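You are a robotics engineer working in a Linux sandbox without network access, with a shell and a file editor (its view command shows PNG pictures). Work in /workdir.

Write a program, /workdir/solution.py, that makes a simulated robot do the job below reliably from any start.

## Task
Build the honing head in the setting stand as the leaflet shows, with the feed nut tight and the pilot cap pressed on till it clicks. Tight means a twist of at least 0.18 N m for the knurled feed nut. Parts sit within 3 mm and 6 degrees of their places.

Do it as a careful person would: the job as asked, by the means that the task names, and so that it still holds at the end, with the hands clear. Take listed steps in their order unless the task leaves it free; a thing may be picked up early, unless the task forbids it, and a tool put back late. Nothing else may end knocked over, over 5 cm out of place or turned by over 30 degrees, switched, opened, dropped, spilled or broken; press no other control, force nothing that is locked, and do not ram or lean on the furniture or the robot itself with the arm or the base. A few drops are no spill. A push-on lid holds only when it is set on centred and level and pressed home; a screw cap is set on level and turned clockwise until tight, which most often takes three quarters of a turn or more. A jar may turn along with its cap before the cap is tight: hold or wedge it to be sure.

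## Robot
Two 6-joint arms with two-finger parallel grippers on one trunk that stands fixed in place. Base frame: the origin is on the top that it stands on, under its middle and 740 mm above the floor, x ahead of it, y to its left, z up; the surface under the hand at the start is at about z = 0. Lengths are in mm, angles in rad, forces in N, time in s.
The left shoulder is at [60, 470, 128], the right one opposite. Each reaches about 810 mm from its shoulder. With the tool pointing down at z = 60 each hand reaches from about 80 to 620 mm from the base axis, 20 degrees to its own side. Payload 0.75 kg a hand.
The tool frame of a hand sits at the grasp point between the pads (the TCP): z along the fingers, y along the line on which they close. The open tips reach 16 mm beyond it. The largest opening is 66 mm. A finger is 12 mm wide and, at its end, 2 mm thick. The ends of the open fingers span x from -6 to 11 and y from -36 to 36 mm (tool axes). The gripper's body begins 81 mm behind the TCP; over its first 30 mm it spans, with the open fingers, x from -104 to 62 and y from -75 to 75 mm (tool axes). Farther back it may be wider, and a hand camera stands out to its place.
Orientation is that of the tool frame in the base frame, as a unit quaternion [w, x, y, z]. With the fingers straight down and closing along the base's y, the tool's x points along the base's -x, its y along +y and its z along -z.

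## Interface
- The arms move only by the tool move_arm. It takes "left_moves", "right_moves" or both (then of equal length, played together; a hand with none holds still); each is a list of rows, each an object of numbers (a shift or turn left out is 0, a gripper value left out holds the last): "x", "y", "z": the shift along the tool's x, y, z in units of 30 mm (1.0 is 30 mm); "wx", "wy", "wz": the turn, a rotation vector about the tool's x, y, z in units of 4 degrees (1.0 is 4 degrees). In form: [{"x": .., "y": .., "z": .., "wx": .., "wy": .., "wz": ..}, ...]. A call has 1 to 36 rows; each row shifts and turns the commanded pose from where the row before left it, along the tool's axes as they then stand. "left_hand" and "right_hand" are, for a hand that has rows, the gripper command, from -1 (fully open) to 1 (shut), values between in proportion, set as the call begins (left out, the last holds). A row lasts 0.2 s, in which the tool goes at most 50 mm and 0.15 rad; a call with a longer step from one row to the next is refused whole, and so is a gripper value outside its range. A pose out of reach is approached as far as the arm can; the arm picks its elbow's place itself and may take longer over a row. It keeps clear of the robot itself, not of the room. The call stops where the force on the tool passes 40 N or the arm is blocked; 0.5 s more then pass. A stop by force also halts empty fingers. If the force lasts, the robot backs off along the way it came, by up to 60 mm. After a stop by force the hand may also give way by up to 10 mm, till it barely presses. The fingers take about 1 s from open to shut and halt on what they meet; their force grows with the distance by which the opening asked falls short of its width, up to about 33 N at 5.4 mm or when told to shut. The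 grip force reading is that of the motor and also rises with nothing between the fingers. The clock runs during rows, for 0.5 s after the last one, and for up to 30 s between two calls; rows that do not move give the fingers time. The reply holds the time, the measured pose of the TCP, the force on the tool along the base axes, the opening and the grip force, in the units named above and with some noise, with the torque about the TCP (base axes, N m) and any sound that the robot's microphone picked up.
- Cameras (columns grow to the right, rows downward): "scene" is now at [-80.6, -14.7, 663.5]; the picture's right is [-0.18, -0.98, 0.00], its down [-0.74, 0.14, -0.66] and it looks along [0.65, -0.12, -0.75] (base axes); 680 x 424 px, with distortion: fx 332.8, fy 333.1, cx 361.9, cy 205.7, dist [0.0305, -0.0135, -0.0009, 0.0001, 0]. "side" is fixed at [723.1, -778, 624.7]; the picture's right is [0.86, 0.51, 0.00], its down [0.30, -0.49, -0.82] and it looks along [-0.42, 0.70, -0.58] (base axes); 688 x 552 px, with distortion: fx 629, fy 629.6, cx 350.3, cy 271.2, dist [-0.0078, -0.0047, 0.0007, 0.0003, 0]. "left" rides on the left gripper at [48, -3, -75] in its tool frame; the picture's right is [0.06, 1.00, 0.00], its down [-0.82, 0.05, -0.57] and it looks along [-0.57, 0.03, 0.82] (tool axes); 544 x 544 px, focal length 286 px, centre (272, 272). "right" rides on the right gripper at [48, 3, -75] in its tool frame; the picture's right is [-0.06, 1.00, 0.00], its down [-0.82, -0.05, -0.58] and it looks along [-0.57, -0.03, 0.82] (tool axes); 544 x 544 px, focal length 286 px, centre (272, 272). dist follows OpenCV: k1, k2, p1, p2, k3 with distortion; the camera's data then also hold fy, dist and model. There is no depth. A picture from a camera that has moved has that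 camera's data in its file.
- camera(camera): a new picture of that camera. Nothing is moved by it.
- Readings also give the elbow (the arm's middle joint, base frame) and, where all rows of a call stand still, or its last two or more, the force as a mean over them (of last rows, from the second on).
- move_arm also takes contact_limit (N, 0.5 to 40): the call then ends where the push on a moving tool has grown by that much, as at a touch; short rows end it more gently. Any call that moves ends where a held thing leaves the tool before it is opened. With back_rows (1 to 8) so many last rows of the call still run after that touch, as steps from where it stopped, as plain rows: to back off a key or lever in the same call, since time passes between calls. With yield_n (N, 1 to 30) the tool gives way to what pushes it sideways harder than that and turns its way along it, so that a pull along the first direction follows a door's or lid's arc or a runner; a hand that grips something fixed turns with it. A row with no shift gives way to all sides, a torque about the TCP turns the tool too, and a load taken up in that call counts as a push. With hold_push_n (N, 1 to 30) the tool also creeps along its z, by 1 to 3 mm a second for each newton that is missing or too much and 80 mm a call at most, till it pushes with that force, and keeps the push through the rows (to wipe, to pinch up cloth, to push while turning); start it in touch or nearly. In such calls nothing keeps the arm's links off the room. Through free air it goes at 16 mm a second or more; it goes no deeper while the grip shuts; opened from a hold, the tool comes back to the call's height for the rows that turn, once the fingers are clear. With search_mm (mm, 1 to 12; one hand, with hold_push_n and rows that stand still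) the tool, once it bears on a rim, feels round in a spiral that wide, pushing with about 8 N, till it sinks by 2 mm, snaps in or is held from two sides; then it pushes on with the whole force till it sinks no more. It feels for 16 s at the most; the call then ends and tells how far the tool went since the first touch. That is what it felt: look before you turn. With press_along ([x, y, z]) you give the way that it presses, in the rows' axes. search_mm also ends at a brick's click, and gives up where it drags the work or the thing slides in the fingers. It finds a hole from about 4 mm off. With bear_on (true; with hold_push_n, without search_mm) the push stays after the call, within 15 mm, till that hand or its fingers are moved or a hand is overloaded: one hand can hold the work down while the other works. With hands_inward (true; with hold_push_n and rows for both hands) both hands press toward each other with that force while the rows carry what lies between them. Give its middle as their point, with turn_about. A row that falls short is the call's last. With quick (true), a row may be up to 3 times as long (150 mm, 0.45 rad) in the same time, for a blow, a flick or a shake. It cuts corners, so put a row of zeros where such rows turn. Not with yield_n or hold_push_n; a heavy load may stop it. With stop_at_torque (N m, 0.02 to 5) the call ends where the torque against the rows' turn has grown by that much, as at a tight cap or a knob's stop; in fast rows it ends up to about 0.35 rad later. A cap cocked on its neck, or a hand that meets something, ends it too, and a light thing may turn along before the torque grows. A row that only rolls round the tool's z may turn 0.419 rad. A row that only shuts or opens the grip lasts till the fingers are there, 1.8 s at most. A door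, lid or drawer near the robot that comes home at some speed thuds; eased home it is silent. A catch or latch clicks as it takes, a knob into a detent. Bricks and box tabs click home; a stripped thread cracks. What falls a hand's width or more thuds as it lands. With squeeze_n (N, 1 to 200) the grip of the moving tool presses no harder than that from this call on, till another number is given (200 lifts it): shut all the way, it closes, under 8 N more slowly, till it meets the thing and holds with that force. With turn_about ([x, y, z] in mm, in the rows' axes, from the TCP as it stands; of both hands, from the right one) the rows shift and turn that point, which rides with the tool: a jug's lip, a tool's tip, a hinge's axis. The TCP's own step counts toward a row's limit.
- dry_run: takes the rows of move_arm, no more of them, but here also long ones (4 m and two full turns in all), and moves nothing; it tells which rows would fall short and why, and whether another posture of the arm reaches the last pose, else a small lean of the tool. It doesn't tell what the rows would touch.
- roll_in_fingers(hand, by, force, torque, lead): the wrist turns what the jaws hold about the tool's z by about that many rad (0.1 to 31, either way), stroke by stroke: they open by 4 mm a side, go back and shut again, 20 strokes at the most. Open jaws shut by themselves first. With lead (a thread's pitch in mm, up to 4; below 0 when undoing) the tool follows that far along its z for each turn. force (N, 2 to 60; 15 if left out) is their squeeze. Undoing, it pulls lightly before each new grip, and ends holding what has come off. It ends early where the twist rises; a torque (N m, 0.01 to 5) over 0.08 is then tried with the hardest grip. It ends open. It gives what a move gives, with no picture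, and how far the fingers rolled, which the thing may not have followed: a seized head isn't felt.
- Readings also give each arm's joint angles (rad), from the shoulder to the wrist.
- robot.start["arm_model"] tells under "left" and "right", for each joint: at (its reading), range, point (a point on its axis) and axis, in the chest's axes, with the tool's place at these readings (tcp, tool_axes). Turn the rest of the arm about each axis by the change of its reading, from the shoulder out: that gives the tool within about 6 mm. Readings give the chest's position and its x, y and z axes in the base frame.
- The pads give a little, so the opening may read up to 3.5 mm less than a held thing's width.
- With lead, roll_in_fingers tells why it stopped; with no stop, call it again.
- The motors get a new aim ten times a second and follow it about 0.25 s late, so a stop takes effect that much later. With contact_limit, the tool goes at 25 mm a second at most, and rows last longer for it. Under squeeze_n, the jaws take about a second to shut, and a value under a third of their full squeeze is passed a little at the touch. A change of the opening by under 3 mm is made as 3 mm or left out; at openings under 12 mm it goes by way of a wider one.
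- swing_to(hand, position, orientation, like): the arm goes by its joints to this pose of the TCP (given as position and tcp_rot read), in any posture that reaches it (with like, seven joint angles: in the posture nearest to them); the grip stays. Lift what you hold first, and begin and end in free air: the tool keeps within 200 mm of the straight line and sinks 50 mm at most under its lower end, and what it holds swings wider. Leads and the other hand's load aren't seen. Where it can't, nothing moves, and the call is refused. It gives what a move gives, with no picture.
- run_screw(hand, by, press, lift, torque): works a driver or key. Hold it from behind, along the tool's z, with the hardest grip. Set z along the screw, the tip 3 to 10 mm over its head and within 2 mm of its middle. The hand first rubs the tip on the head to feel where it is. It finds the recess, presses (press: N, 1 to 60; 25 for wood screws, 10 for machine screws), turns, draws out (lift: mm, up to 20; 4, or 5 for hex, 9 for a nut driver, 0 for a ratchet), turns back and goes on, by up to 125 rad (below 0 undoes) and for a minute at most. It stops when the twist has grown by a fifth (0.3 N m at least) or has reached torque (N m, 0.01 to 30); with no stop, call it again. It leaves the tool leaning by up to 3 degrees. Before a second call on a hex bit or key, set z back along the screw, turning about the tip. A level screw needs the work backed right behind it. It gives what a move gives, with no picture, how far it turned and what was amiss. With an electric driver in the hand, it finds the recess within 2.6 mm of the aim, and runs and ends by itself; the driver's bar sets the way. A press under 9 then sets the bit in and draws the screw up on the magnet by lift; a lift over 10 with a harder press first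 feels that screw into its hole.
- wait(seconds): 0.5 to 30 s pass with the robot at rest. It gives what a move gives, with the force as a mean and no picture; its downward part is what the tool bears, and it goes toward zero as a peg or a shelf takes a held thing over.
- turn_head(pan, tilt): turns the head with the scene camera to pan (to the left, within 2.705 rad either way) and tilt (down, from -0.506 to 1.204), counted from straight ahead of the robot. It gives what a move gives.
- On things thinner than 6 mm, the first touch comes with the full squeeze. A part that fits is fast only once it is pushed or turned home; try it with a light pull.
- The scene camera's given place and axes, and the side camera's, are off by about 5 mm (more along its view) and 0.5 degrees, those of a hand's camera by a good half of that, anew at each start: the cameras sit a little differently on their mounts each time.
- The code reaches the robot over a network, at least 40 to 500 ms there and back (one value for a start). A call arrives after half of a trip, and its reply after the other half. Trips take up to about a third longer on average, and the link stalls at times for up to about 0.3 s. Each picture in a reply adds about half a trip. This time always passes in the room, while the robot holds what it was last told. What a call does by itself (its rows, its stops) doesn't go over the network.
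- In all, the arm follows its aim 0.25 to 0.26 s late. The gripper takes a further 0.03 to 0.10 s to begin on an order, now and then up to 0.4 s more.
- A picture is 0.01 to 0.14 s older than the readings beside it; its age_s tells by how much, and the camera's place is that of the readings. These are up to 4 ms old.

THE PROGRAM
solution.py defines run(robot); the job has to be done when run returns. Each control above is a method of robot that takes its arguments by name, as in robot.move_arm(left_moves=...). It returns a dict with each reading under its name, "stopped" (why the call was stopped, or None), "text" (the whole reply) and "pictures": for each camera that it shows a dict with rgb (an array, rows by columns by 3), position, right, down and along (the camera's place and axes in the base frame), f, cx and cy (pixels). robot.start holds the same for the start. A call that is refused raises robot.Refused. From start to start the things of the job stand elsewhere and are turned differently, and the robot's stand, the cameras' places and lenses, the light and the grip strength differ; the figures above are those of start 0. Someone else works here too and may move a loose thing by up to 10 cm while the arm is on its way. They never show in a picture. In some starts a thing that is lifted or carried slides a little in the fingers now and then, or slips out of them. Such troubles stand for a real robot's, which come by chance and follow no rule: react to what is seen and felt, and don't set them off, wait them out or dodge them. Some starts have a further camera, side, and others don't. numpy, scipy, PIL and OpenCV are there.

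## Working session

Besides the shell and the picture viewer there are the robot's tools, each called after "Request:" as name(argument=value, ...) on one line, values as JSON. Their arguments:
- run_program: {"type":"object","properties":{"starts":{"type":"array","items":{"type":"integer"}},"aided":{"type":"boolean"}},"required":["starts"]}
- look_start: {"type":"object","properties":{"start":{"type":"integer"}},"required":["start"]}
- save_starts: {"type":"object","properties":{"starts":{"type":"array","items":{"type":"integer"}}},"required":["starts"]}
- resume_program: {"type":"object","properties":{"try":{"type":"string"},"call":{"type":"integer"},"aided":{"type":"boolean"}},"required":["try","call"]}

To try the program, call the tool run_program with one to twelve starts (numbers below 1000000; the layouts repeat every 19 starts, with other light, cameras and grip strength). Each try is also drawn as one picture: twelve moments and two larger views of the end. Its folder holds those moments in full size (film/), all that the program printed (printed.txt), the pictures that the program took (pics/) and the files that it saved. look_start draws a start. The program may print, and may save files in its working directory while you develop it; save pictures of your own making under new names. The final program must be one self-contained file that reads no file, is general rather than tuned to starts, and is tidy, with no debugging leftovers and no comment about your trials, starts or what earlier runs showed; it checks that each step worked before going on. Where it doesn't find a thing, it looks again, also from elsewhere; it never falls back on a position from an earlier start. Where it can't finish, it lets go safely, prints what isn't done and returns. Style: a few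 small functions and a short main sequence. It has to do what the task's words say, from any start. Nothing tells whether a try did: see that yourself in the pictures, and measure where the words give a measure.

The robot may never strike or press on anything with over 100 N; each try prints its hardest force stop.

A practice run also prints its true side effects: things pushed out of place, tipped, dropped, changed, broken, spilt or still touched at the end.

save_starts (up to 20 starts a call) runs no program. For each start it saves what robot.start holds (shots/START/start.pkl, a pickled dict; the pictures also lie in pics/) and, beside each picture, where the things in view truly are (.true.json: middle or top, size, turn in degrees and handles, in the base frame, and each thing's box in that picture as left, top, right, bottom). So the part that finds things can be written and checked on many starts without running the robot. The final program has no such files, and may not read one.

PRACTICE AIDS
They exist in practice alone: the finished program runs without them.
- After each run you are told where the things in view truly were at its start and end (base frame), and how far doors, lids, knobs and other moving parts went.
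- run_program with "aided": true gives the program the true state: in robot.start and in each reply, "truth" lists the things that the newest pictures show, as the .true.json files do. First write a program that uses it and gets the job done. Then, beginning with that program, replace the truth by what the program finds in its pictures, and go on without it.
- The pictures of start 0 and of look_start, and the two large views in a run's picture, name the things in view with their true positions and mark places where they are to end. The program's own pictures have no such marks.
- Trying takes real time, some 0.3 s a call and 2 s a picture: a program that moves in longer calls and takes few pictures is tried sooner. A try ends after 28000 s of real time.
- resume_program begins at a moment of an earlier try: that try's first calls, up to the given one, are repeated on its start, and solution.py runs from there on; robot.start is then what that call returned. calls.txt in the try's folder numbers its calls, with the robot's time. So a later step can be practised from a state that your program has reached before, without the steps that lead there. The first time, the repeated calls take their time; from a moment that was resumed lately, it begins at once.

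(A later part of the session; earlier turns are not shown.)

Request:
run_program(starts=[128,129,116,122,114,115,118,119,124,131,126,117], aided=true)

```text
start 128: the program ran to its end; ended at 378 s after 202 calls; force stops 0; side effects: none; picture: runs/024_start128/film.png
truly, at the start (base frame, mm): head body middle [463.0, 124.0, 21.0], turned -93.0 degrees; honing stone middle [190.0, 265.0, 37.0], turned 180.0 degrees; honing stone middle [190.0, 215.0, 37.0], turned 180.0 degrees; honing stone middle [190.0, 165.0, 37.0], turned 180.0 degrees; honing stone middle [190.0, 115.0, 37.0], turned 180.0 degrees; expander cone middle [232.0, -229.0, 25.0], turned -3.0 degrees; retaining cup middle [300.0, -61.0, 8.0], turned -128.0 degrees; feed spring middle [209.0, -306.0, 9.0], turned -88.0 degrees; thrust washer middle [304.0, -255.0, 9.0], turned -85.0 degrees; knurled feed nut middle [368.0, -159.0, 7.0], turned -86.0 degrees; pilot cap middle [103.0, -309.0, 9.0], turned -147.0 degrees; leaflet middle [547.0, -130.0, 133.0], turned -88.0 degrees
truly, at the end (base frame, mm): head body middle [220.0, -50.0, 94.0], turned 180.0 degrees; honing stone middle [190.0, 265.0, 37.0], turned 180.0 degrees; honing stone middle [220.0, -32.0, 79.0], turned 89.0 degrees; honing stone middle [190.0, 165.0, 37.0], turned 180.0 degrees; honing stone middle [190.0, 115.0, 37.0], turned 180.0 degrees; expander cone middle [232.0, -229.0, 25.0], turned -3.0 degrees; retaining cup middle [300.0, -61.0, 8.0], turned -128.0 degrees; feed spring middle [209.0, -306.0, 9.0], turned -88.0 degrees; thrust washer middle [304.0, -255.0, 9.0], turned -85.0 degrees; knurled feed nut middle [368.0, -159.0, 7.0], turned -86.0 degrees; pilot cap middle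 [103.0, -309.0, 9.0], turned -147.0 degrees
setting in the stone: no grasp fits it
setting in the stone: no grasp fits it
setting in the stone: no grasp fits it
setting in the stone: no grasp fits it
setting in the stone: no grasp fits it
setting in the stone: no grasp fits it
setting in the stone: no grasp fits it
setting in the stone: no grasp fits it
setting in the stone: no grasp fits it
not done: setting in the stone, setting in the stone, setting in the stone, setting in the stone, setting in the cone, setting in the cup, setting in the spring, setting in the washer, setting in the nut, tightening the nut, setting in the cap, pressing the cap on

start 129: the program ran to its end; ended at 796 s after 359 calls; force stops 0; side effects: none; picture: runs/024_start129/film.png
truly, at the start (base frame, mm): head body middle [245.0, -125.0, 78.0], turned 54.0 degrees; honing stone middle [190.0, 265.0, 37.0], turned -180.0 degrees; honing stone middle [190.0, 215.0, 37.0], turned -180.0 degrees; honing stone middle [190.0, 165.0, 37.0], turned -180.0 degrees; honing stone middle [190.0, 115.0, 37.0], turned -180.0 degrees; expander cone middle [152.0, -78.0, 25.0], turned -40.0 degrees; retaining cup middle [525.0, -250.0, 8.0], turned 140.0 degrees; feed spring middle [178.0, -363.0, 9.0], turned 124.0 degrees; thrust washer middle [296.0, -328.0, 9.0], turned -89.0 degrees; knurled feed nut middle [427.0, -192.0, 7.0], turned -93.0 degrees; pilot cap middle [306.0, -149.0, 9.0], turned 71.0 degrees; leaflet middle [457.0, 78.0, 133.0], turned -83.0 degrees
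truly, at the end (base frame, mm): head body middle [220.0, -50.0, 94.0], turned 90.0 degrees; honing stone middle [190.0, 265.0, 37.0], turned -180.0 degrees; honing stone middle [190.0, 215.0, 37.0], turned -180.0 degrees; honing stone middle [220.0, -32.0, 79.0], turned 90.0 degrees; honing stone middle [190.0, 115.0, 37.0], turned -180.0 degrees; expander cone middle [152.0, -78.0, 25.0], turned -40.0 degrees; retaining cup middle [525.0, -250.0, 8.0], turned 140.0 degrees; feed spring middle [178.0, -363.0, 9.0], turned 124.0 degrees; thrust washer middle [296.0, -328.0, 9.0], turned -89.0 degrees; knurled feed nut middle [427.0, -192.0, 7.0], turned -93.0 degrees; pilot cap middle [306.0, -149.0, 9.0], turned 71.0 degrees
setting in the stone: no grasp fits it
setting in the stone: no grasp fits it
setting in the stone: no grasp fits it
setting in the stone: no grasp fits it
setting in the stone: no grasp fits it
setting in the stone: no grasp fits it
setting in the stone: no grasp fits it
setting in the stone: no grasp fits it
setting in the stone: no grasp fits it
not done: setting in the stone, setting in the stone, setting in the stone, setting in the stone, setting in the cone, setting in the cup, setting in the spring, setting in the washer, setting in the nut, tightening the nut, setting in the cap, pressing the cap on

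start 116: the program ran to its end; ended at 718 s after 763 calls; force stops 0; side effects: head stone is still touched; picture: runs/024_start116/film.png
truly, at the start (base frame, mm): head body middle [126.0, 300.0, 78.0], turned -11.0 degrees; honing stone middle [190.0, 265.0, 37.0], turned -180.0 degrees; honing stone middle [190.0, 215.0, 37.0], turned -180.0 degrees; honing stone middle [190.0, 165.0, 37.0], turned -180.0 degrees; honing stone middle [190.0, 115.0, 37.0], turned -180.0 degrees; expander cone middle [78.0, -70.0, 25.0], turned -31.0 degrees; retaining cup middle [188.0, -344.0, 8.0], turned -163.0 degrees; feed spring middle [225.0, -166.0, 9.0], turned 53.0 degrees; thrust washer middle [300.0, -350.0, 21.0], turned -90.0 degrees; knurled feed nut middle [357.0, -281.0, 7.0], turned -20.0 degrees; pilot cap middle [4.0, -237.0, 9.0], turned 8.0 degrees; leaflet middle [528.0, -55.0, 133.0], turned -85.0 degrees
truly, at the end (base frame, mm): head body middle [220.0, -50.0, 94.0], turned 0.0 degrees; honing stone middle [190.0, 265.0, 37.0], turned -180.0 degrees; honing stone middle [280.0, -435.0, 295.0], turned 90.0 degrees; honing stone middle [190.0, 165.0, 37.0], turned -180.0 degrees; honing stone middle [190.0, 115.0, 37.0], turned -180.0 degrees; expander cone middle [78.0, -70.0, 25.0], turned -31.0 degrees; retaining cup middle [188.0, -344.0, 8.0], turned -163.0 degrees; feed spring middle [225.0, -166.0, 9.0], turned 53.0 degrees; thrust washer middle [300.0, -350.0, 21.0], turned -90.0 degrees; knurled feed nut middle [357.0, -281.0, 7.0], turned -20.0 degrees; pilot cap middle [4.0, -237.0, 9.0], turned 8.0 degrees
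setting in the stone: it does not go in
setting in the stone: it does not go in
setting in the stone: it does not go in
setting in the stone: it does not go in
setting in the stone: it does not go in
setting in the stone: it does not go in
setting in the stone: it does not go in
setting in the stone: it does not go in
setting in the stone: there is no place to set it down
setting in the stone: there is no place to set it down
letting go: there is no place to set it down
letting go: there is no place to set it down
letting go: there is no place to set it down
letting go: there is no place to set it down
letting go: there is no place to set it down
letting go: there is no place to set it down
letting go: there is no place to set it down
letting go: there is no place to set it down
letting go: there is no place to set it down
letting go: there is no place to set it down
not done: setting in the stone, setting in the stone, setting in the stone, setting in the stone, setting in the cone, setting in the cup, setting in the spring, setting in the washer, setting in the nut, tightening the nut, setting in the cap, pressing the cap on

start 122: the program ran to its end; ended at 2156 s after 831 calls; force stops 2, the hardest at 52 N; side effects: none; picture: runs/024_start122/film.png
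truly, at the start (base frame, mm): head body middle [131.0, 72.0, 78.0], turned 38.0 degrees; honing stone middle [190.0, 265.0, 37.0], turned -180.0 degrees; honing stone middle [190.0, 215.0, 37.0], turned -180.0 degrees; honing stone middle [190.0, 165.0, 37.0], turned -180.0 degrees; honing stone middle [190.0, 115.0, 37.0], turned -180.0 degrees; expander cone middle [292.0, -113.0, 25.0], turned -63.0 degrees; retaining cup middle [89.0, -117.0, 8.0], turned 64.0 degrees; feed spring middle [78.0, -188.0, 9.0], turned 51.0 degrees; thrust washer middle [300.0, -350.0, 21.0], turned -90.0 degrees; knurled feed nut middle [-11.0, -86.0, 7.0], turned 140.0 degrees; pilot cap middle [381.0, -220.0, 9.0], turned 58.0 degrees; leaflet middle [537.0, 3.0, 133.0], turned -97.0 degrees
truly, at the end (base frame, mm): head body middle [220.0, -50.0, 94.0], turned 0.0 degrees; honing stone middle [190.0, 265.0, 37.0], turned -180.0 degrees; honing stone middle [190.0, 215.0, 37.0], turned -180.0 degrees; honing stone middle [190.0, 165.0, 37.0], turned -180.0 degrees; honing stone middle [219.0, -32.0, 79.0], turned 90.0 degrees; expander cone middle [292.0, -113.0, 25.0], turned -63.0 degrees; retaining cup middle [89.0, -117.0, 8.0], turned 64.0 degrees; feed spring middle [78.0, -188.0, 9.0], turned 51.0 degrees; thrust washer middle [300.0, -350.0, 21.0], turned -90.0 degrees; knurled feed nut middle [-11.0, -86.0, 7.0], turned 140.0 degrees; pilot cap middle [381.0, -220.0, 9.0], turned 58.0 degrees
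setting in the stone: no clear way for the left arm
setting in the stone: the fingers did not close on it
setting in the stone: stopped in row 6 (right hand): the force on the tool passed its limit at 40 N (the readings are from after the stop); the commanded pose is now the measured one
setting in the stone: it is nowhere to be seen
setting in the stone: it is nowhere to be seen
setting in the stone: no grasp fits it
setting in the stone: stopped in row 15 (right hand): the force on the tool passed its limit at 52 N (the readings are from after the stop); the commanded pose is now the measured one
setting in the stone: no grasp fits it
setting in the stone: it is nowhere to be seen
not done: setting in the stone, setting in the stone, setting in the stone, setting in the stone, setting in the cone, setting in the cup, setting in the spring, setting in the washer, setting in the nut, tightening the nut, setting in the cap, pressing the cap on

start 114: the program ran to its end; ended at 718 s after 328 calls; force stops 0; side effects: none; picture: runs/024_start114/film.png
truly, at the start (base frame, mm): head body middle [505.0, 241.0, 78.0], turned 127.0 degrees; honing stone middle [340.0, 215.0, 37.0], turned -180.0 degrees; honing stone middle [340.0, 165.0, 37.0], turned -180.0 degrees; honing stone middle [340.0, 115.0, 37.0], turned -180.0 degrees; honing stone middle [340.0, 65.0, 37.0], turned -180.0 degrees; expander cone middle [523.0, -49.0, 25.0], turned -18.0 degrees; retaining cup middle [201.0, -192.0, 8.0], turned 164.0 degrees; feed spring middle [207.0, -298.0, 9.0], turned 45.0 degrees; thrust washer middle [450.0, -400.0, 21.0], turned -90.0 degrees; knurled feed nut middle [275.0, -502.0, 7.0], turned 81.0 degrees; pilot cap middle [533.0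, -90.0, 9.0], turned 147.0 degrees; leaflet middle [688.0, -165.0, 133.0], turned -96.0 degrees
truly, at the end (base frame, mm): head body middle [370.0, -100.0, 94.0], turned 90.0 degrees; honing stone middle [340.0, 215.0, 37.0], turned -180.0 degrees; honing stone middle [340.0, 165.0, 37.0], turned -180.0 degrees; honing stone middle [370.0, -82.0, 79.0], turned 91.0 degrees; honing stone middle [340.0, 65.0, 37.0], turned -180.0 degrees; expander cone middle [523.0, -49.0, 25.0], turned -18.0 degrees; retaining cup middle [201.0, -192.0, 8.0], turned 164.0 degrees; feed spring middle [207.0, -298.0, 9.0], turned 45.0 degrees; thrust washer middle [450.0, -400.0, 21.0], turned -90.0 degrees; knurled feed nut middle [275.0, -502.0, 7.0], turned 81.0 degrees; pilot cap middle [533.0, -90.0, 9.0], turned 147.0 degrees
setting in the stone: no grasp fits it
setting in the stone: no grasp fits it
setting in the stone: no grasp fits it
setting in the stone: no grasp fits it
setting in the stone: no clear way for the right arm
setting in the stone: no clear way for the right arm
setting in the stone: no grasp fits it
setting in the stone: no grasp fits it
setting in the stone: no grasp fits it
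not done: setting in the stone, setting in the stone, setting in the stone, setting in the stone, setting in the cone, setting in the cup, setting in the spring, setting in the washer, setting in the nut, tightening the nut, setting in the cap, pressing the cap on

start 115: the program ran to its end; ended at 489 s after 241 calls; force stops 0; side effects: none; picture: runs/024_start115/film.png
truly, at the start (base frame, mm): head body middle [193.0, 107.0, 78.0], turned 30.0 degrees; honing stone middle [240.0, 215.0, 37.0], turned 180.0 degrees; honing stone middle [240.0, 165.0, 37.0], turned 180.0 degrees; honing stone middle [240.0, 115.0, 37.0], turned 180.0 degrees; honing stone middle [240.0, 65.0, 37.0], turned 180.0 degrees; expander cone middle [235.0, -248.0, 25.0], turned 168.0 degrees; retaining cup middle [203.0, -517.0, 8.0], turned -85.0 degrees; feed spring middle [443.0, -166.0, 9.0], turned -167.0 degrees; thrust washer middle [350.0, -400.0, 21.0], turned -90.0 degrees; knurled feed nut middle [380.0, -31.0, 7.0], turned 164.0 degrees; pilot cap middle [308.0, -214.0, 9.0], turned -18.0 degrees; leaflet middle [584.0, -62.0, 133.0], turned -88.0 degrees
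truly, at the end (base frame, mm): head body middle [270.0, -100.0, 94.0], turned 0.0 degrees; honing stone middle [240.0, 215.0, 37.0], turned 180.0 degrees; honing stone middle [271.0, -82.0, 79.0], turned 90.0 degrees; honing stone middle [240.0, 115.0, 37.0], turned 180.0 degrees; honing stone middle [240.0, 65.0, 37.0], turned 180.0 degrees; expander cone middle [235.0, -248.0, 25.0], turned 168.0 degrees; retaining cup middle [203.0, -517.0, 8.0], turned -85.0 degrees; feed spring middle [443.0, -166.0, 9.0], turned -167.0 degrees; thrust washer middle [350.0, -400.0, 21.0], turned -90.0 degrees; knurled feed nut middle [380.0, -31.0, 7.0], turned 164.0 degrees; pilot cap middle [308.0, -214.0, 9.0], turned -18.0 degrees
setting in the stone: it is not where it was seen
setting in the stone: no grasp fits it
setting in the stone: no grasp fits it
setting in the stone: no grasp fits it
setting in the stone: no grasp fits it
setting in the stone: no clear way for the right arm
setting in the stone: no clear way for the right arm
setting in the stone: no grasp fits it
setting in the stone: no grasp fits it
not done: setting in the stone, setting in the stone, setting in the stone, setting in the stone, setting in the cone, setting in the cup, setting in the spring, setting in the washer, setting in the nut, tightening the nut, setting in the cap, pressing the cap on

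start 118: the program ran to its end; ended at 760 s after 320 calls; force stops 9, the hardest at 57 N; side effects: none; picture: runs/024_start118/film.png
truly, at the start (base frame, mm): head body middle [96.0, -14.0, 78.0], turned -129.0 degrees; honing stone middle [190.0, 265.0, 37.0], turned 180.0 degrees; honing stone middle [190.0, 215.0, 37.0], turned 180.0 degrees; honing stone middle [190.0, 165.0, 37.0], turned 180.0 degrees; honing stone middle [190.0, 115.0, 37.0], turned 180.0 degrees; expander cone middle [49.0, -351.0, 25.0], turned -1.0 degrees; retaining cup middle [292.0, 27.0, 8.0], turned -114.0 degrees; feed spring middle [161.0, -79.0, 9.0], turned 65.0 degrees; thrust washer middle [300.0, -350.0, 21.0], turned -90.0 degrees; knurled feed nut middle [233.0, -373.0, 7.0], turned 135.0 degrees; pilot cap middle [154.0, -150.0, 9.0], turned 46.0 degrees; leaflet middle [483.0, -57.0, 133.0], turned -87.0 degrees
truly, at the end (base frame, mm): head body middle [220.0, -50.0, 94.0], turned -180.0 degrees; honing stone middle [190.0, 265.0, 37.0], turned 180.0 degrees; honing stone middle [190.0, 215.0, 37.0], turned 180.0 degrees; honing stone middle [219.0, -32.0, 79.0], turned 90.0 degrees; honing stone middle [190.0, 115.0, 37.0], turned 180.0 degrees; expander cone middle [49.0, -351.0, 25.0], turned -1.0 degrees; retaining cup middle [292.0, 27.0, 8.0], turned -114.0 degrees; feed spring middle [161.0, -79.0, 9.0], turned 65.0 degrees; thrust washer middle [300.0, -350.0, 21.0], turned -90.0 degrees; knurled feed nut middle [233.0, -373.0, 7.0], turned 135.0 degrees; pilot cap middle [154.0, -150.0, 9.0], turned 46.0 degrees
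setting in the stone: stopped in row 6 (left hand): the force on the tool passed its limit at 40 N (the readings are from after the stop); the commanded pose is now the measured one
setting in the stone: stopped in row 17 (left hand): the force on the tool passed its limit at 54 N (the readings are from after the stop); the commanded pose is now the measured one
setting in the stone: stopped in row 6 (left hand): the force on the tool passed its limit at 42 N (the readings are from after the stop); the commanded pose is now the measured one
setting in the stone: stopped in row 6 (left hand): the force on the tool passed its limit at 49 N (the readings are from after the stop); the commanded pose is now the measured one
setting in the stone: stopped in row 6 (left hand): the force on the tool passed its limit at 55 N (the readings are from after the stop); the commanded pose is now the measured one
setting in the stone: stopped in row 16 (left hand): the force on the tool passed its limit at 49 N (the readings are from after the stop); the commanded pose is now the measured one
setting in the stone: stopped in row 16 (left hand): the force on the tool passed its limit at 57 N (the readings are from after the stop); the commanded pose is now the measured one
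setting in the stone: stopped in row 12 (left hand): the force on the tool passed its limit at 40 N (the readings are from after the stop); the commanded pose is now the measured one
setting in the stone: stopped in row 12 (left hand): the force on the tool passed its limit at 48 N (the readings are from after the stop); the commanded pose is now the measured one
not done: setting in the stone, setting in the stone, setting in the stone, setting in the stone, setting in the cone, setting in the cup, setting in the spring, setting in the washer, setting in the nut, tightening the nut, setting in the cap, pressing the cap on

start 119: the program ran to its end; ended at 763 s after 372 calls; force stops 0; side effects: none; picture: runs/024_start119/film.png
truly, at the start (base frame, mm): head body middle [307.0, -78.0, 78.0], turned -124.0 degrees; honing stone middle [190.0, 265.0, 37.0], turned -180.0 degrees; honing stone middle [190.0, 215.0, 37.0], turned -180.0 degrees; honing stone middle [190.0, 165.0, 37.0], turned -180.0 degrees; honing stone middle [190.0, 115.0, 37.0], turned -180.0 degrees; expander cone middle [366.0, -74.0, 25.0], turned 166.0 degrees; retaining cup middle [101.0, -150.0, 8.0], turned 19.0 degrees; feed spring middle [364.0, -35.0, 9.0], turned 174.0 degrees; thrust washer middle [301.0, -290.0, 16.0], turned -90.0 degrees; knurled feed nut middle [41.0, -217.0, 7.0], turned -67.0 degrees; pilot cap middle [372.0, -196.0, 9.0], turned -164.0 degrees; leaflet middle [539.0, -82.0, 133.0], turned -95.0 degrees
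truly, at the end (base frame, mm): head body middle [220.0, -50.0, 94.0], turned -90.0 degrees; honing stone middle [190.0, 265.0, 37.0], turned -180.0 degrees; honing stone middle [190.0, 215.0, 37.0], turned -180.0 degrees; honing stone middle [190.0, 165.0, 37.0], turned -180.0 degrees; honing stone middle [220.0, -33.0, 79.0], turned 90.0 degrees; expander cone middle [366.0, -74.0, 25.0], turned 166.0 degrees; retaining cup middle [101.0, -150.0, 8.0], turned 19.0 degrees; feed spring middle [364.0, -35.0, 9.0], turned 174.0 degrees; thrust washer middle [301.0, -290.0, 16.0], turned -90.0 degrees; knurled feed nut middle [41.0, -217.0, 7.0], turned -67.0 degrees; pilot cap middle [372.0, -196.0, 9.0], turned -164.0 degrees
setting in the stone: no clear way for the right arm
setting in the stone: no grasp fits it
setting in the stone: no grasp fits it
setting in the stone: no grasp fits it
setting in the stone: no grasp fits it
setting in the stone: no grasp fits it
setting in the stone: no grasp fits it
setting in the stone: no clear way for the left arm
setting in the stone: no grasp fits it
not done: setting in the stone, setting in the stone, setting in the stone, setting in the stone, setting in the cone, setting in the cup, setting in the spring, setting in the washer, setting in the nut, tightening the nut, setting in the cap, pressing the cap on

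start 124: the program ran to its end; ended at 351 s after 183 calls; force stops 0; side effects: none; picture: runs/024_start124/film.png
truly, at the start (base frame, mm): head body middle [362.0, 154.0, 78.0], turned -11.0 degrees; honing stone middle [290.0, 215.0, 37.0], turned 180.0 degrees; honing stone middle [290.0, 165.0, 37.0], turned 180.0 degrees; honing stone middle [290.0, 115.0, 37.0], turned 180.0 degrees; honing stone middle [290.0, 65.0, 37.0], turned 180.0 degrees; expander cone middle [384.0, -285.0, 31.0], turned -96.0 degrees; retaining cup middle [124.0, -44.0, 8.0], turned -30.0 degrees; feed spring middle [413.0, -192.0, 9.0], turned -51.0 degrees; thrust washer middle [403.0, -368.0, 9.0], turned -95.0 degrees; knurled feed nut middle [491.0, -415.0, 7.0], turned 175.0 degrees; pilot cap middle [195.0, -304.0, 9.0], turned -159.0 degrees; leaflet middle [648.0, 8.0, 133.0], turned -90.0 degrees
truly, at the end (base frame, mm): head body middle [320.0, -100.0, 94.0], turned -90.0 degrees; honing stone middle [290.0, 215.0, 37.0], turned 180.0 degrees; honing stone middle [320.0, -82.0, 79.0], turned 90.0 degrees; honing stone middle [290.0, 115.0, 37.0], turned 180.0 degrees; honing stone middle [290.0, 65.0, 37.0], turned 180.0 degrees; expander cone middle [384.0, -285.0, 31.0], turned -96.0 degrees; retaining cup middle [124.0, -44.0, 8.0], turned -30.0 degrees; feed spring middle [413.0, -192.0, 9.0], turned -51.0 degrees; thrust washer middle [403.0, -368.0, 9.0], turned -95.0 degrees; knurled feed nut middle [491.0, -415.0, 7.0], turned 175.0 degrees; pilot cap middle [195.0, -304.0, 9.0], turned -159.0 degrees
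setting in the stone: no grasp fits it
setting in the stone: no grasp fits it
setting in the stone: no grasp fits it
setting in the stone: no grasp fits it
setting in the stone: no clear way for the left arm
setting in the stone: no grasp fits it
setting in the stone: no grasp fits it
setting in the stone: no grasp fits it
setting in the stone: no grasp fits it
not done: setting in the stone, setting in the stone, setting in the stone, setting in the stone, setting in the cone, setting in the cup, setting in the spring, setting in the washer, setting in the nut, tightening the nut, setting in the cap, pressing the cap on

start 131: the program ran to its end; ended at 683 s after 312 calls; force stops 8, the hardest at 58 N; side effects: none; picture: runs/024_start131/film.png
truly, at the start (base frame, mm): head body middle [313.0, -173.0, 78.0], turned 67.0 degrees; honing stone middle [140.0, 215.0, 37.0], turned 180.0 degrees; honing stone middle [140.0, 165.0, 37.0], turned 180.0 degrees; honing stone middle [140.0, 115.0, 37.0], turned 180.0 degrees; honing stone middle [140.0, 65.0, 37.0], turned 180.0 degrees; expander cone middle [84.0, -5.0, 25.0], turned -100.0 degrees; retaining cup middle [154.0, -228.0, 8.0], turned 175.0 degrees; feed spring middle [197.0, -410.0, 9.0], turned -23.0 degrees; thrust washer middle [250.0, -400.0, 21.0], turned -90.0 degrees; knurled feed nut middle [37.0, -147.0, 7.0], turned 143.0 degrees; pilot cap middle [301.0, -358.0, 9.0], turned -7.0 degrees; leaflet middle [510.0, -129.0, 133.0], turned -92.0 degrees
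truly, at the end (base frame, mm): head body middle [170.0, -100.0, 94.0], turned 91.0 degrees; honing stone middle [169.0, -82.0, 79.0], turned 90.0 degrees; honing stone middle [140.0, 165.0, 37.0], turned 180.0 degrees; honing stone middle [140.0, 115.0, 37.0], turned 180.0 degrees; honing stone middle [140.0, 65.0, 37.0], turned 180.0 degrees; expander cone middle [84.0, -5.0, 25.0], turned -100.0 degrees; retaining cup middle [154.0, -228.0, 8.0], turned 175.0 degrees; feed spring middle [197.0, -410.0, 9.0], turned -23.0 degrees; thrust washer middle [250.0, -400.0, 21.0], turned -90.0 degrees; knurled feed nut middle [37.0, -147.0, 7.0], turned 143.0 degrees; pilot cap middle [301.0, -358.0, 9.0], turned -7.0 degrees; leaflet middle [510.0, -129.0, 133.0], turned -92.0 degrees
setting in the stone: stopped in row 5 (left hand): the force on the tool passed its limit at 47 N (the readings are from after the stop); the commanded pose is now the measured one
setting in the stone: stopped in row 4 (left hand): the force on the tool passed its limit at 40 N (the readings are from after the stop); the commanded pose is now the measured one
setting in the stone: stopped in row 5 (left hand): the force on the tool passed its limit at 51 N (the readings are from after the stop); the commanded pose is now the measured one
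setting in the stone: no grasp fits it
setting in the stone: stopped in row 3 (left hand): the force on the tool passed its limit at 47 N (the readings are from after the stop); the commanded pose is now the measured one
setting in the stone: stopped in row 7 (left hand): the force on the tool passed its limit at 40 N (the readings are from after the stop); the commanded pose is now the measured one
setting in the stone: stopped in row 3 (left hand): the force on the tool passed its limit at 58 N (the readings are from after the stop); the commanded pose is now the measured one
setting in the stone: stopped in row 15 (left hand): the force on the tool passed its limit at 42 N (the readings are from after the stop); the commanded pose is now the measured one
setting in the stone: stopped in row 3 (left hand): the force on the tool passed its limit at 55 N (the readings are from after the stop); the commanded pose is now the measured one
not done: setting in the stone, setting in the stone, setting in the stone, setting in the stone, setting in the cone, setting in the cup, setting in the spring, setting in the washer, setting in the nut, tightening the nut, setting in the cap, pressing the cap on

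start 126: the program ran to its end; ended at 1311 s after 571 calls; force stops 0; side effects: none; picture: runs/024_start126/film.png
truly, at the start (base frame, mm): head body middle [58.0, 144.0, 78.0], turned 57.0 degrees; honing stone middle [240.0, 215.0, 37.0], turned 180.0 degrees; honing stone middle [240.0, 165.0, 37.0], turned 180.0 degrees; honing stone middle [240.0, 115.0, 37.0], turned 180.0 degrees; honing stone middle [240.0, 65.0, 37.0], turned 180.0 degrees; expander cone middle [432.0, -122.0, 25.0], turned 4.0 degrees; retaining cup middle [66.0, -274.0, 8.0], turned 7.0 degrees; feed spring middle [324.0, -206.0, 9.0], turned -47.0 degrees; thrust washer middle [348.0, -345.0, 17.0], turned -85.0 degrees; knurled feed nut middle [429.0, -251.0, 7.0], turned -113.0 degrees; pilot cap middle [233.0, -255.0, 9.0], turned 16.0 degrees; leaflet middle [612.0, -5.0, 133.0], turned -89.0 degrees
truly, at the end (base frame, mm): head body middle [270.0, -100.0, 94.0], turned 90.0 degrees; honing stone middle [240.0, 215.0, 37.0], turned 180.0 degrees; honing stone middle [240.0, 165.0, 37.0], turned 180.0 degrees; honing stone middle [270.0, -82.0, 79.0], turned 91.0 degrees; honing stone middle [240.0, 65.0, 37.0], turned 180.0 degrees; expander cone middle [432.0, -122.0, 25.0], turned 4.0 degrees; retaining cup middle [66.0, -274.0, 8.0], turned 7.0 degrees; feed spring middle [324.0, -206.0, 9.0], turned -47.0 degrees; thrust washer middle [348.0, -345.0, 17.0], turned -85.0 degrees; knurled feed nut middle [429.0, -251.0, 7.0], turned -113.0 degrees; pilot cap middle [233.0, -255.0, 9.0], turned 16.0 degrees
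setting in the stone: it is nowhere to be seen
setting in the stone: no grasp fits it
setting in the stone: no clear way for the right arm
setting in the stone: no grasp fits it
setting in the stone: no grasp fits it
setting in the stone: no grasp fits it
setting in the stone: no clear way for the right arm
setting in the stone: no clear way for the right arm
setting in the stone: no grasp fits it
not done: setting in the stone, setting in the stone, setting in the stone, setting in the stone, setting in the cone, setting in the cup, setting in the spring, setting in the washer, setting in the nut, tightening the nut, setting in the cap, pressing the cap on

start 117: the program ran to its end; ended at 127 s after 66 calls; force stops 1, the hardest at 40 N; side effects: head body is still touched; picture: runs/024_start117/film.png
truly, at the start (base frame, mm): head body middle [315.0, 79.0, 78.0], turned -14.0 degrees; honing stone middle [240.0, 165.0, 37.0], turned 180.0 degrees; honing stone middle [240.0, 115.0, 37.0], turned 180.0 degrees; honing stone middle [240.0, 65.0, 37.0], turned 180.0 degrees; honing stone middle [240.0, 15.0, 37.0], turned 180.0 degrees; expander cone middle [198.0, -90.0, 25.0], turned 9.0 degrees; retaining cup middle [309.0, -52.0, 8.0], turned 174.0 degrees; feed spring middle [185.0, -411.0, 9.0], turned 163.0 degrees; thrust washer middle [350.0, -450.0, 21.0], turned -90.0 degrees; knurled feed nut middle [192.0, -148.0, 7.0], turned 176.0 degrees; pilot cap middle [285.0, -461.0, 9.0], turned 17.0 degrees; leaflet middle [554.0, -249.0, 133.0], turned -91.0 degrees
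truly, at the end (base frame, mm): head body middle [292.0, -443.0, 312.0], turned -89.0 degrees; honing stone middle [240.0, 165.0, 37.0], turned 180.0 degrees; honing stone middle [240.0, 115.0, 37.0], turned 180.0 degrees; honing stone middle [240.0, 65.0, 37.0], turned 180.0 degrees; honing stone middle [240.0, 15.0, 37.0], turned 180.0 degrees; expander cone middle [198.0, -90.0, 25.0], turned 9.0 degrees; retaining cup middle [309.0, -52.0, 8.0], turned 174.0 degrees; feed spring middle [185.0, -411.0, 9.0], turned 163.0 degrees; thrust washer middle [350.0, -450.0, 21.0], turned -90.0 degrees; knurled feed nut middle [192.0, -148.0, 7.0], turned 176.0 degrees; pilot cap middle [285.0, -461.0, 9.0], turned 17.0 degrees; leaflet middle [554.0, -249.0, 133.0], turned -91.0 degrees
setting in the body: stopped in row 4 (right hand): the force on the tool passed its limit at 40 N (the readings are from after the stop); the commanded pose is now the measured one
setting in the body: there is no place to set it down
setting in the body: there is no place to set it down
setting in the body: there is no place to set it down
setting in the body: there is no place to set it down
setting in the body: there is no place to set it down
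setting in the body: there is no place to set it down
setting in the body: there is no place to set it down
setting in the body: there is no place to set it down
setting in the body: there is no place to set it down
letting go: there is no place to set it down
letting go: there is no place to set it down
letting go: there is no place to set it down
letting go: there is no place to set it down
letting go: there is no place to set it down
letting go: there is no place to set it down
letting go: there is no place to set it down
letting go: there is no place to set it down
letting go: there is no place to set it down
letting go: there is no place to set it down
not done: setting in the body, setting in the stone, setting in the stone, setting in the stone, setting in the stone, setting in the cone, setting in the cup, setting in the spring, setting in the washer, setting in the nut, tightening the nut, setting in the cap, pressing the cap on
```

```bash
cd /workdir; grep -v "   fit\|glide\|travel\|lower\|sight\|grip" runs/024_start124/log.txt | cut -c1-230 | head -70
```

```text
mount left 0.85 [ 48.1   -4.84 -74.25]
mount right 0.88 [ 45.32   2.6  -71.75]
spotted cap 1.37 [ 189.94 -303.73    9.  ]
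   TRUTH cap [([195.0, -304.0, 9.0], -159.0, 0)]
spotted spring 1.45 [ 407.69 -192.24    8.  ]
   TRUTH spring [([413.0, -192.0, 9.0], -51.0, 0)]
spotted cone 1.49 [ 396.86 -297.66    8.4 ]
   TRUTH cone [([384.0, -285.0, 31.0], -96.0, 0)]
spotted washer 1.24 [ 404.37 -371.58    3.  ]
   TRUTH washer [([403.0, -368.0, 9.0], -95.0, 0)]
spotted cup 1.28 [121.32 -44.56   8.  ]
   TRUTH cup [([124.0, -44.0, 8.0], -30.0, 0)]
spotted body 1.38 [352.91 149.4   78.  ]
   TRUTH body [([362.0, 154.0, 78.0], -11.0, 0)]
spotted nut 1.56 [ 486.51 -417.41    7.  ]
   TRUTH nut [([491.0, -415.0, 7.0], 175.0, 0)]
== finding the things | call 25 t 41.70 cpu 6.15 MB 186
   stance body free 0.00 0.81 [0.64 0.7  0.23 0.7 ] [363.27 149.63  77.94] [-0.  0.  1.] -12
   stance body free 0.00 0.64 [0.48 0.53 0.23 0.69] [363.19 149.86  77.96] [-0.  0.  1.] -33
   stance body free 0.00 0.64 [0.57 0.63 0.23 0.68] [362.71 150.73  81.36] [-0.  0.  1.] -12
measured body 0.81 [363.27 149.63  77.94] [-0.  0.  1.] None
   TRUTH body [([362.0, 154.0, 78.0], -11.0, 0)]
   stance stone seat 0.00 0.72 [0.67 0.63 0.32 0.12] [290.54  60.87  37.08] [-0.01 -0.    1.  ] -179
   stance stone seat 0.00 0.69 [0.59 0.68 0.26 0.11] [290.67  60.92  37.07] [-0.01  0.    1.  ] -90
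   stance stone seat 0.07 0.64 [0.66 0.62 0.32 0.12] [290.44  61.44  38.45] [-0.01  0.    1.  ] -179
   stance stone free 0.00 0.51 [0.7  0.66 0.33 0.13] [289.17  56.33  31.01] [-0.  0.  1.] -179
   stance stone free 0.00 0.50 [0.69 0.66 0.32 0.13] [289.52  59.05  34.5 ] [-0. -0.  1.] -179
   stance stone free 0.00 0.48 [0.66 0.64 0.33 0.13] [289.63  58.97  34.51] [-0. -0.  1.] -174
   stance stone free 0.04 0.39 [0.53 0.31 0.07 0.05] [287.12  74.68  31.52] [-0.05  1.   -0.  ] -178
   stance stone free 0.04 0.07 [ 0.53  0.09  0.33 -0.02] [293.46  24.7    8.4 ] [ 0.01 -1.    0.  ] -179
   stance stone free 0.04 0.07 [ 0.53  0.08  0.32 -0.01] [293.36  20.85   4.9 ] [ 0.01 -1.    0.  ] -179
   stance stone free 0.08 0.42 [ 0.66  0.44  0.37 -0.05] [292.93  36.64  28.97] [-0.06  0.53  0.84] -86
   stance stone free 0.08 0.31 [0.69 0.47 0.25 0.07] [290.7   59.33  30.09] [ 0.02 -0.48  0.88] -83
   stance stone free 0.08 0.25 [0.7  0.32 0.33 0.1 ] [289.51  54.5   32.89] [-0.02  0.42  0.91] -178
measured stone 0.72 [290.54  60.87  37.08] [-0.01 -0.    1.  ] rack
   TRUTH stone [([290.0, 215.0, 37.0], 180.0, 0), ([290.0, 165.0, 37.0], 180.0, 0), ([290.0, 115.0, 37.0], 180.0, 0), ([290.0, 65.0, 37.0], 180.0, 0)]
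   stance stone seat 0.00 0.72 [0.67 0.69 0.2  0.09] [291.02 110.88  37.08] [-0. -0.  1.] -180
   stance stone seat 0.07 0.63 [0.65 0.67 0.2  0.09] [291.   111.56  39.05] [-0.01  0.    1.  ] -180
   stance stone seat 0.00 0.54 [0.61 0.38 0.19 0.09] [291.16 110.8   37.08] [-0.01  0.    1.  ] -90
   stance stone free 0.00 0.30 [ 0.54  0.49  0.21 -0.  ] [293.21  94.43  30.98] [-0.  0.  1.] -106
   stance stone free 0.00 0.25 [0.47 0.43 0.2  0.02] [289.46 102.48  31.  ] [-0.  0.  1.] 109
   stance stone free 0.00 0.23 [ 0.48  0.41  0.21 -0.03] [288.4   96.82  31.01] [-0. -0.  1.] -92
   stance stone free 0.04 0.43 [0.49 0.47 0.17 0.01] [289.95  93.58  31.67] [ 0.01  1.   -0.  ] -1
   stance stone free 0.04 0.28 [0.42 0.37 0.12 0.  ] [289.78  80.01  31.75] [ 0.1 -1.   0. ] 1
   stance stone free 0.04 -0.25 [ 0.    0.    0.22 -0.03] [289.07  75.63   5.65] [0. 1. 0.] 27
   stance stone free 0.08 0.35 [0.54 0.31 0.12 0.04] [290.18 120.63  37.37] [ 0.06  0.93 -0.37] -87
   stance stone free 0.08 0.29 [0.65 0.49 0.22 0.07] [290.62 111.37  31.58] [-0.01  0.33  0.94] -172
   stance stone free 0.08 0.15 [0.57 0.31 0.22 0.02] [293.31  87.67  26.33] [-0.1   0.78  0.62] -86
measured stone 0.72 [291.02 110.88  37.08] [-0. -0.  1.] rack
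   TRUTH stone [([290.0, 215.0, 37.0], 180.0, 0), ([290.0, 165.0, 37.0], 180.0, 0), ([290.0, 115.0, 37.0], 180.0, 0), ([290.0, 65.0, 37.0], 180.0, 0)]
   stance stone seat 0.00 0.74 [0.64 0.78 0.22 0.01] [291.53 160.9   37.08] [-0.    0.01  1.  ] 180
   stance stone seat 0.07 0.66 [0.62 0.77 0.22 0.01] [291.64 161.54  39.78] [-0.01  0.01  1.  ] 180
   stance stone seat 0.00 0.46 [0.55 0.3  0.22 0.02] [291.41 160.78  37.08] [-0.01  0.    1.  ] -90
   stance stone free 0.00 0.33 [0.52 0.55 0.21 0.01] [290.33 156.96  31.01] [-0. -0.  1.] -137
   stance stone free 0.00 0.32 [ 0.56  0.5   0.22 -0.  ] [291.33 157.23  31.01] [-0.  0.  1.] -152
   stance stone free 0.00 0.29 [0.54 0.46 0.22 0.  ] [290.93 157.39  31.01] [-0.  0.  1.] -154
   stance stone free 0.04 0.42 [ 0.48  0.53  0.16 -0.  ] [290.63 141.16  31.65] [-0.01 -1.    0.  ] -1
   stance stone free 0.04 0.41 [ 0.46  0.55  0.16 -0.  ] [290.63 139.9   31.66] [ 0.01  1.   -0.  ] -1
   stance stone free 0.04 -0.25 [ 0.   0.   0.2 -0. ] [290.05 126.97   5.65] [0. 1. 0.] 27
   stance stone free 0.08 0.27 [0.62 0.15 0.31 0.01] [291.09 166.83  50.02] [-0.11  0.66  0.75] 94
   stance stone free 0.08 0.15 [0.55 0.32 0.21 0.  ] [297.1  144.06  21.69] [-0.12  0.8   0.58] -59
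   stance stone free 0.08 0.11 [0.57 0.21 0.25 0.01] [292.36 151.15  28.28] [-0.14  0.81  0.57] 101
measured stone 0.74 [291.53 160.9   37.08] [-0.    0.01  1.  ] rack
   TRUTH stone [([290.0, 215.0, 37.0], 180.0, 0), ([290.0, 165.0, 37.0], 180.0, 0), ([290.0, 115.0, 37.0], 180.0, 0), ([290.0, 65.0, 37.0], 180.0, 0)]
   stance stone seat 0.00 0.60 [0.69 0.52 0.   0.  ] [292.1  210.71  37.08] [-0.    0.03  1.  ] 178
   stance stone seat 0.07 0.55 [0.68 0.56 0.   0.  ] [292.32 210.99  41.11] [-0.    0.03  1.  ] 179
   stance stone seat 0.00 0.41 [0.43 0.37 0.09 0.  ] [292.04 210.85  37.1 ] [-0.   -0.01  1.  ] -90
   stance stone free 0.00 0.45 [0.46 0.44 0.   0.  ] [289.81 215.35  56.98] [-0. -0.  1.] 167
   stance stone free 0.00 0.30 [0.62 0.46 0.   0.  ] [291.96 210.22  34.51] [-0.  0.  1.] -179
   stance stone free 0.00 0.29 [0.59 0.48 0.   0.  ] [291.77 210.94  34.51] [-0. -0.  1.] 174
```

```bash
cd /workdir; f(){ grep -v "   fit\|glide\|travel\|lower\|sight\|grip\|TRUTH\|stance\|^spotted\|^mount" runs/024_start$1/log.txt | cut -c1-170 | head -$2; }; f 124 48; echo; grep -A6 "stone picked" runs/024_start124/log.txt | head -3; grep -n "stance stone seat" runs/024_start124/log.txt | tail -n +13 | head -12 | cut -c1-150
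```

```text
== finding the things | call 25 t 41.70 cpu 6.15 MB 186
measured body 0.81 [363.27 149.63  77.94] [-0.  0.  1.] None
measured stone 0.72 [290.54  60.87  37.08] [-0.01 -0.    1.  ] rack
measured stone 0.72 [291.02 110.88  37.08] [-0. -0.  1.] rack
measured stone 0.74 [291.53 160.9   37.08] [-0.    0.01  1.  ] rack
grasp body left 1.37 [ 0.41 -0.09 -0.91] 42 to stand
   confirm 0.66 0.49
== body picked | call 44 t 101.50 cpu 37.42 MB 192
measured body 0.84 [ 319.52 -104.41   93.89] [0. 0. 1.] stand
== setting in the body | call 64 t 124.70 cpu 39.50 MB 192
measured stone 0.71 [292.59 210.25  36.91] [-0.  0.  1.] rack
grasp stone left 1.59 [ 0.71 -0.01 -0.7 ] 11.80 to body
   confirm 0.83 0.58
== stone picked | call 78 t 160.00 cpu 55.97 MB 193
== again | call 95 t 181.60 cpu 57.69 MB 193
measured stone 0.36 [160.5  434.52   5.64] [-0.01 -1.   -0.  ] None
== TROUBLE no grasp fits it | call 109 t 217.20 cpu 72.21 MB 219
== trouble | call 109 t 217.20 cpu 72.21 MB 219
measured stone 0.68 [160.69 449.35   5.64] [-0.01 -1.   -0.  ] None
== TROUBLE no grasp fits it | call 117 t 231.40 cpu 75.76 MB 219
== trouble | call 117 t 231.40 cpu 75.76 MB 219
measured stone 0.48 [160.81 438.78   5.65] [-0.01 -1.    0.  ] None
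== TROUBLE no grasp fits it | call 132 t 257.70 cpu 82.48 MB 219
== trouble | call 132 t 257.70 cpu 82.48 MB 219
measured stone 0.65 [160.61 447.54   5.64] [-0.01 -1.   -0.  ] None
== TROUBLE no grasp fits it | call 140 t 275.10 cpu 86.52 MB 219
== trouble | call 140 t 275.10 cpu 86.52 MB 219
== TROUBLE no clear way for the left arm | call 146 t 287.20 cpu 88.25 MB 219
== trouble | call 146 t 287.20 cpu 88.25 MB 219
measured stone 0.66 [144.19 411.22   5.66] [ 0.71  0.7  -0.  ] None
== TROUBLE no grasp fits it | call 161 t 309.50 cpu 94.52 MB 219
== trouble | call 161 t 309.50 cpu 94.52 MB 219
measured stone 0.69 [119.18 387.23   5.64] [-0.72 -0.7  -0.  ] None
== TROUBLE no grasp fits it | call 168 t 321.50 cpu 98.64 MB 219
== trouble | call 168 t 321.50 cpu 98.64 MB 219
measured stone 0.69 [141.99 408.04   5.65] [ 0.71  0.7  -0.  ] None
== TROUBLE no grasp fits it | call 175 t 334.50 cpu 102.62 MB 219
== trouble | call 175 t 334.50 cpu 102.62 MB 219
measured stone 0.68 [120.86 387.77   5.65] [-0.72 -0.7   0.  ] None
== TROUBLE no grasp fits it | call 182 t 346.10 cpu 106.56 MB 219
== trouble | call 182 t 346.10 cpu 106.56 MB 219
== letting go | call 182 t 346.10 cpu 106.56 MB 219
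== withdrawing | call 183 t 351.10 cpu 106.59 MB 219

== stone picked | call 78 t 160.00 cpu 55.97 MB 193
   TRUTH stone [([290.0, 215.0, 37.0], 180.0, 0), ([290.0, 166.0, 89.0], 180.0, 0), ([290.0, 115.0, 37.0], 180.0, 0), ([290.0, 65.0, 37.0], 180.0, 0)]
   travel left 20 2 [ 1.02  0.49  1.14  0.46  0.92 -0.83]
417:   stance stone seat 0.00 0.71 [0.61 0.62 0.17 0.43] [292.59 210.25  36.91] [-0.  0.  1.] 180
418:   stance stone seat 0.07 0.63 [0.61 0.61 0.16 0.43] [292.57 210.43  37.85] [-0.    0.01  1.  ] 180
419:   stance stone seat 0.00 0.54 [0.43 0.48 0.18 0.41] [292.39 209.86  36.95] [ 0.01 -0.01  1.  ] -91
502:   stance stone seat 0.00 0.51 [ 0.51 -0.  ] [319.7  -87.1   79.46] [-0.   -0.01  1.  ] 90
503:   stance stone seat 0.07 0.44 [ 0.51 -0.  ] [319.48 -86.35  80.96] [-0.01 -0.    1.  ] 90
504:   stance stone seat 0.07 0.42 [ 0.49 -0.  ] [319.41 -85.9   86.61] [-0.    0.01  1.  ] 90
552:   stance stone seat 0.00 0.63 [0.58 0.67 0.04 0.03] [320.25 -86.8   79.23] [-0.    0.01  1.  ] 89
553:   stance stone seat 0.00 0.59 [ 0.62  0.55 -0.   -0.  ] [ 302.94 -104.24   79.21] [0.   0.01 1.  ] -180
554:   stance stone seat 0.07 0.55 [0.55 0.66 0.04 0.03] [320.01 -86.83  81.03] [-0.01 -0.    1.  ] 89
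```

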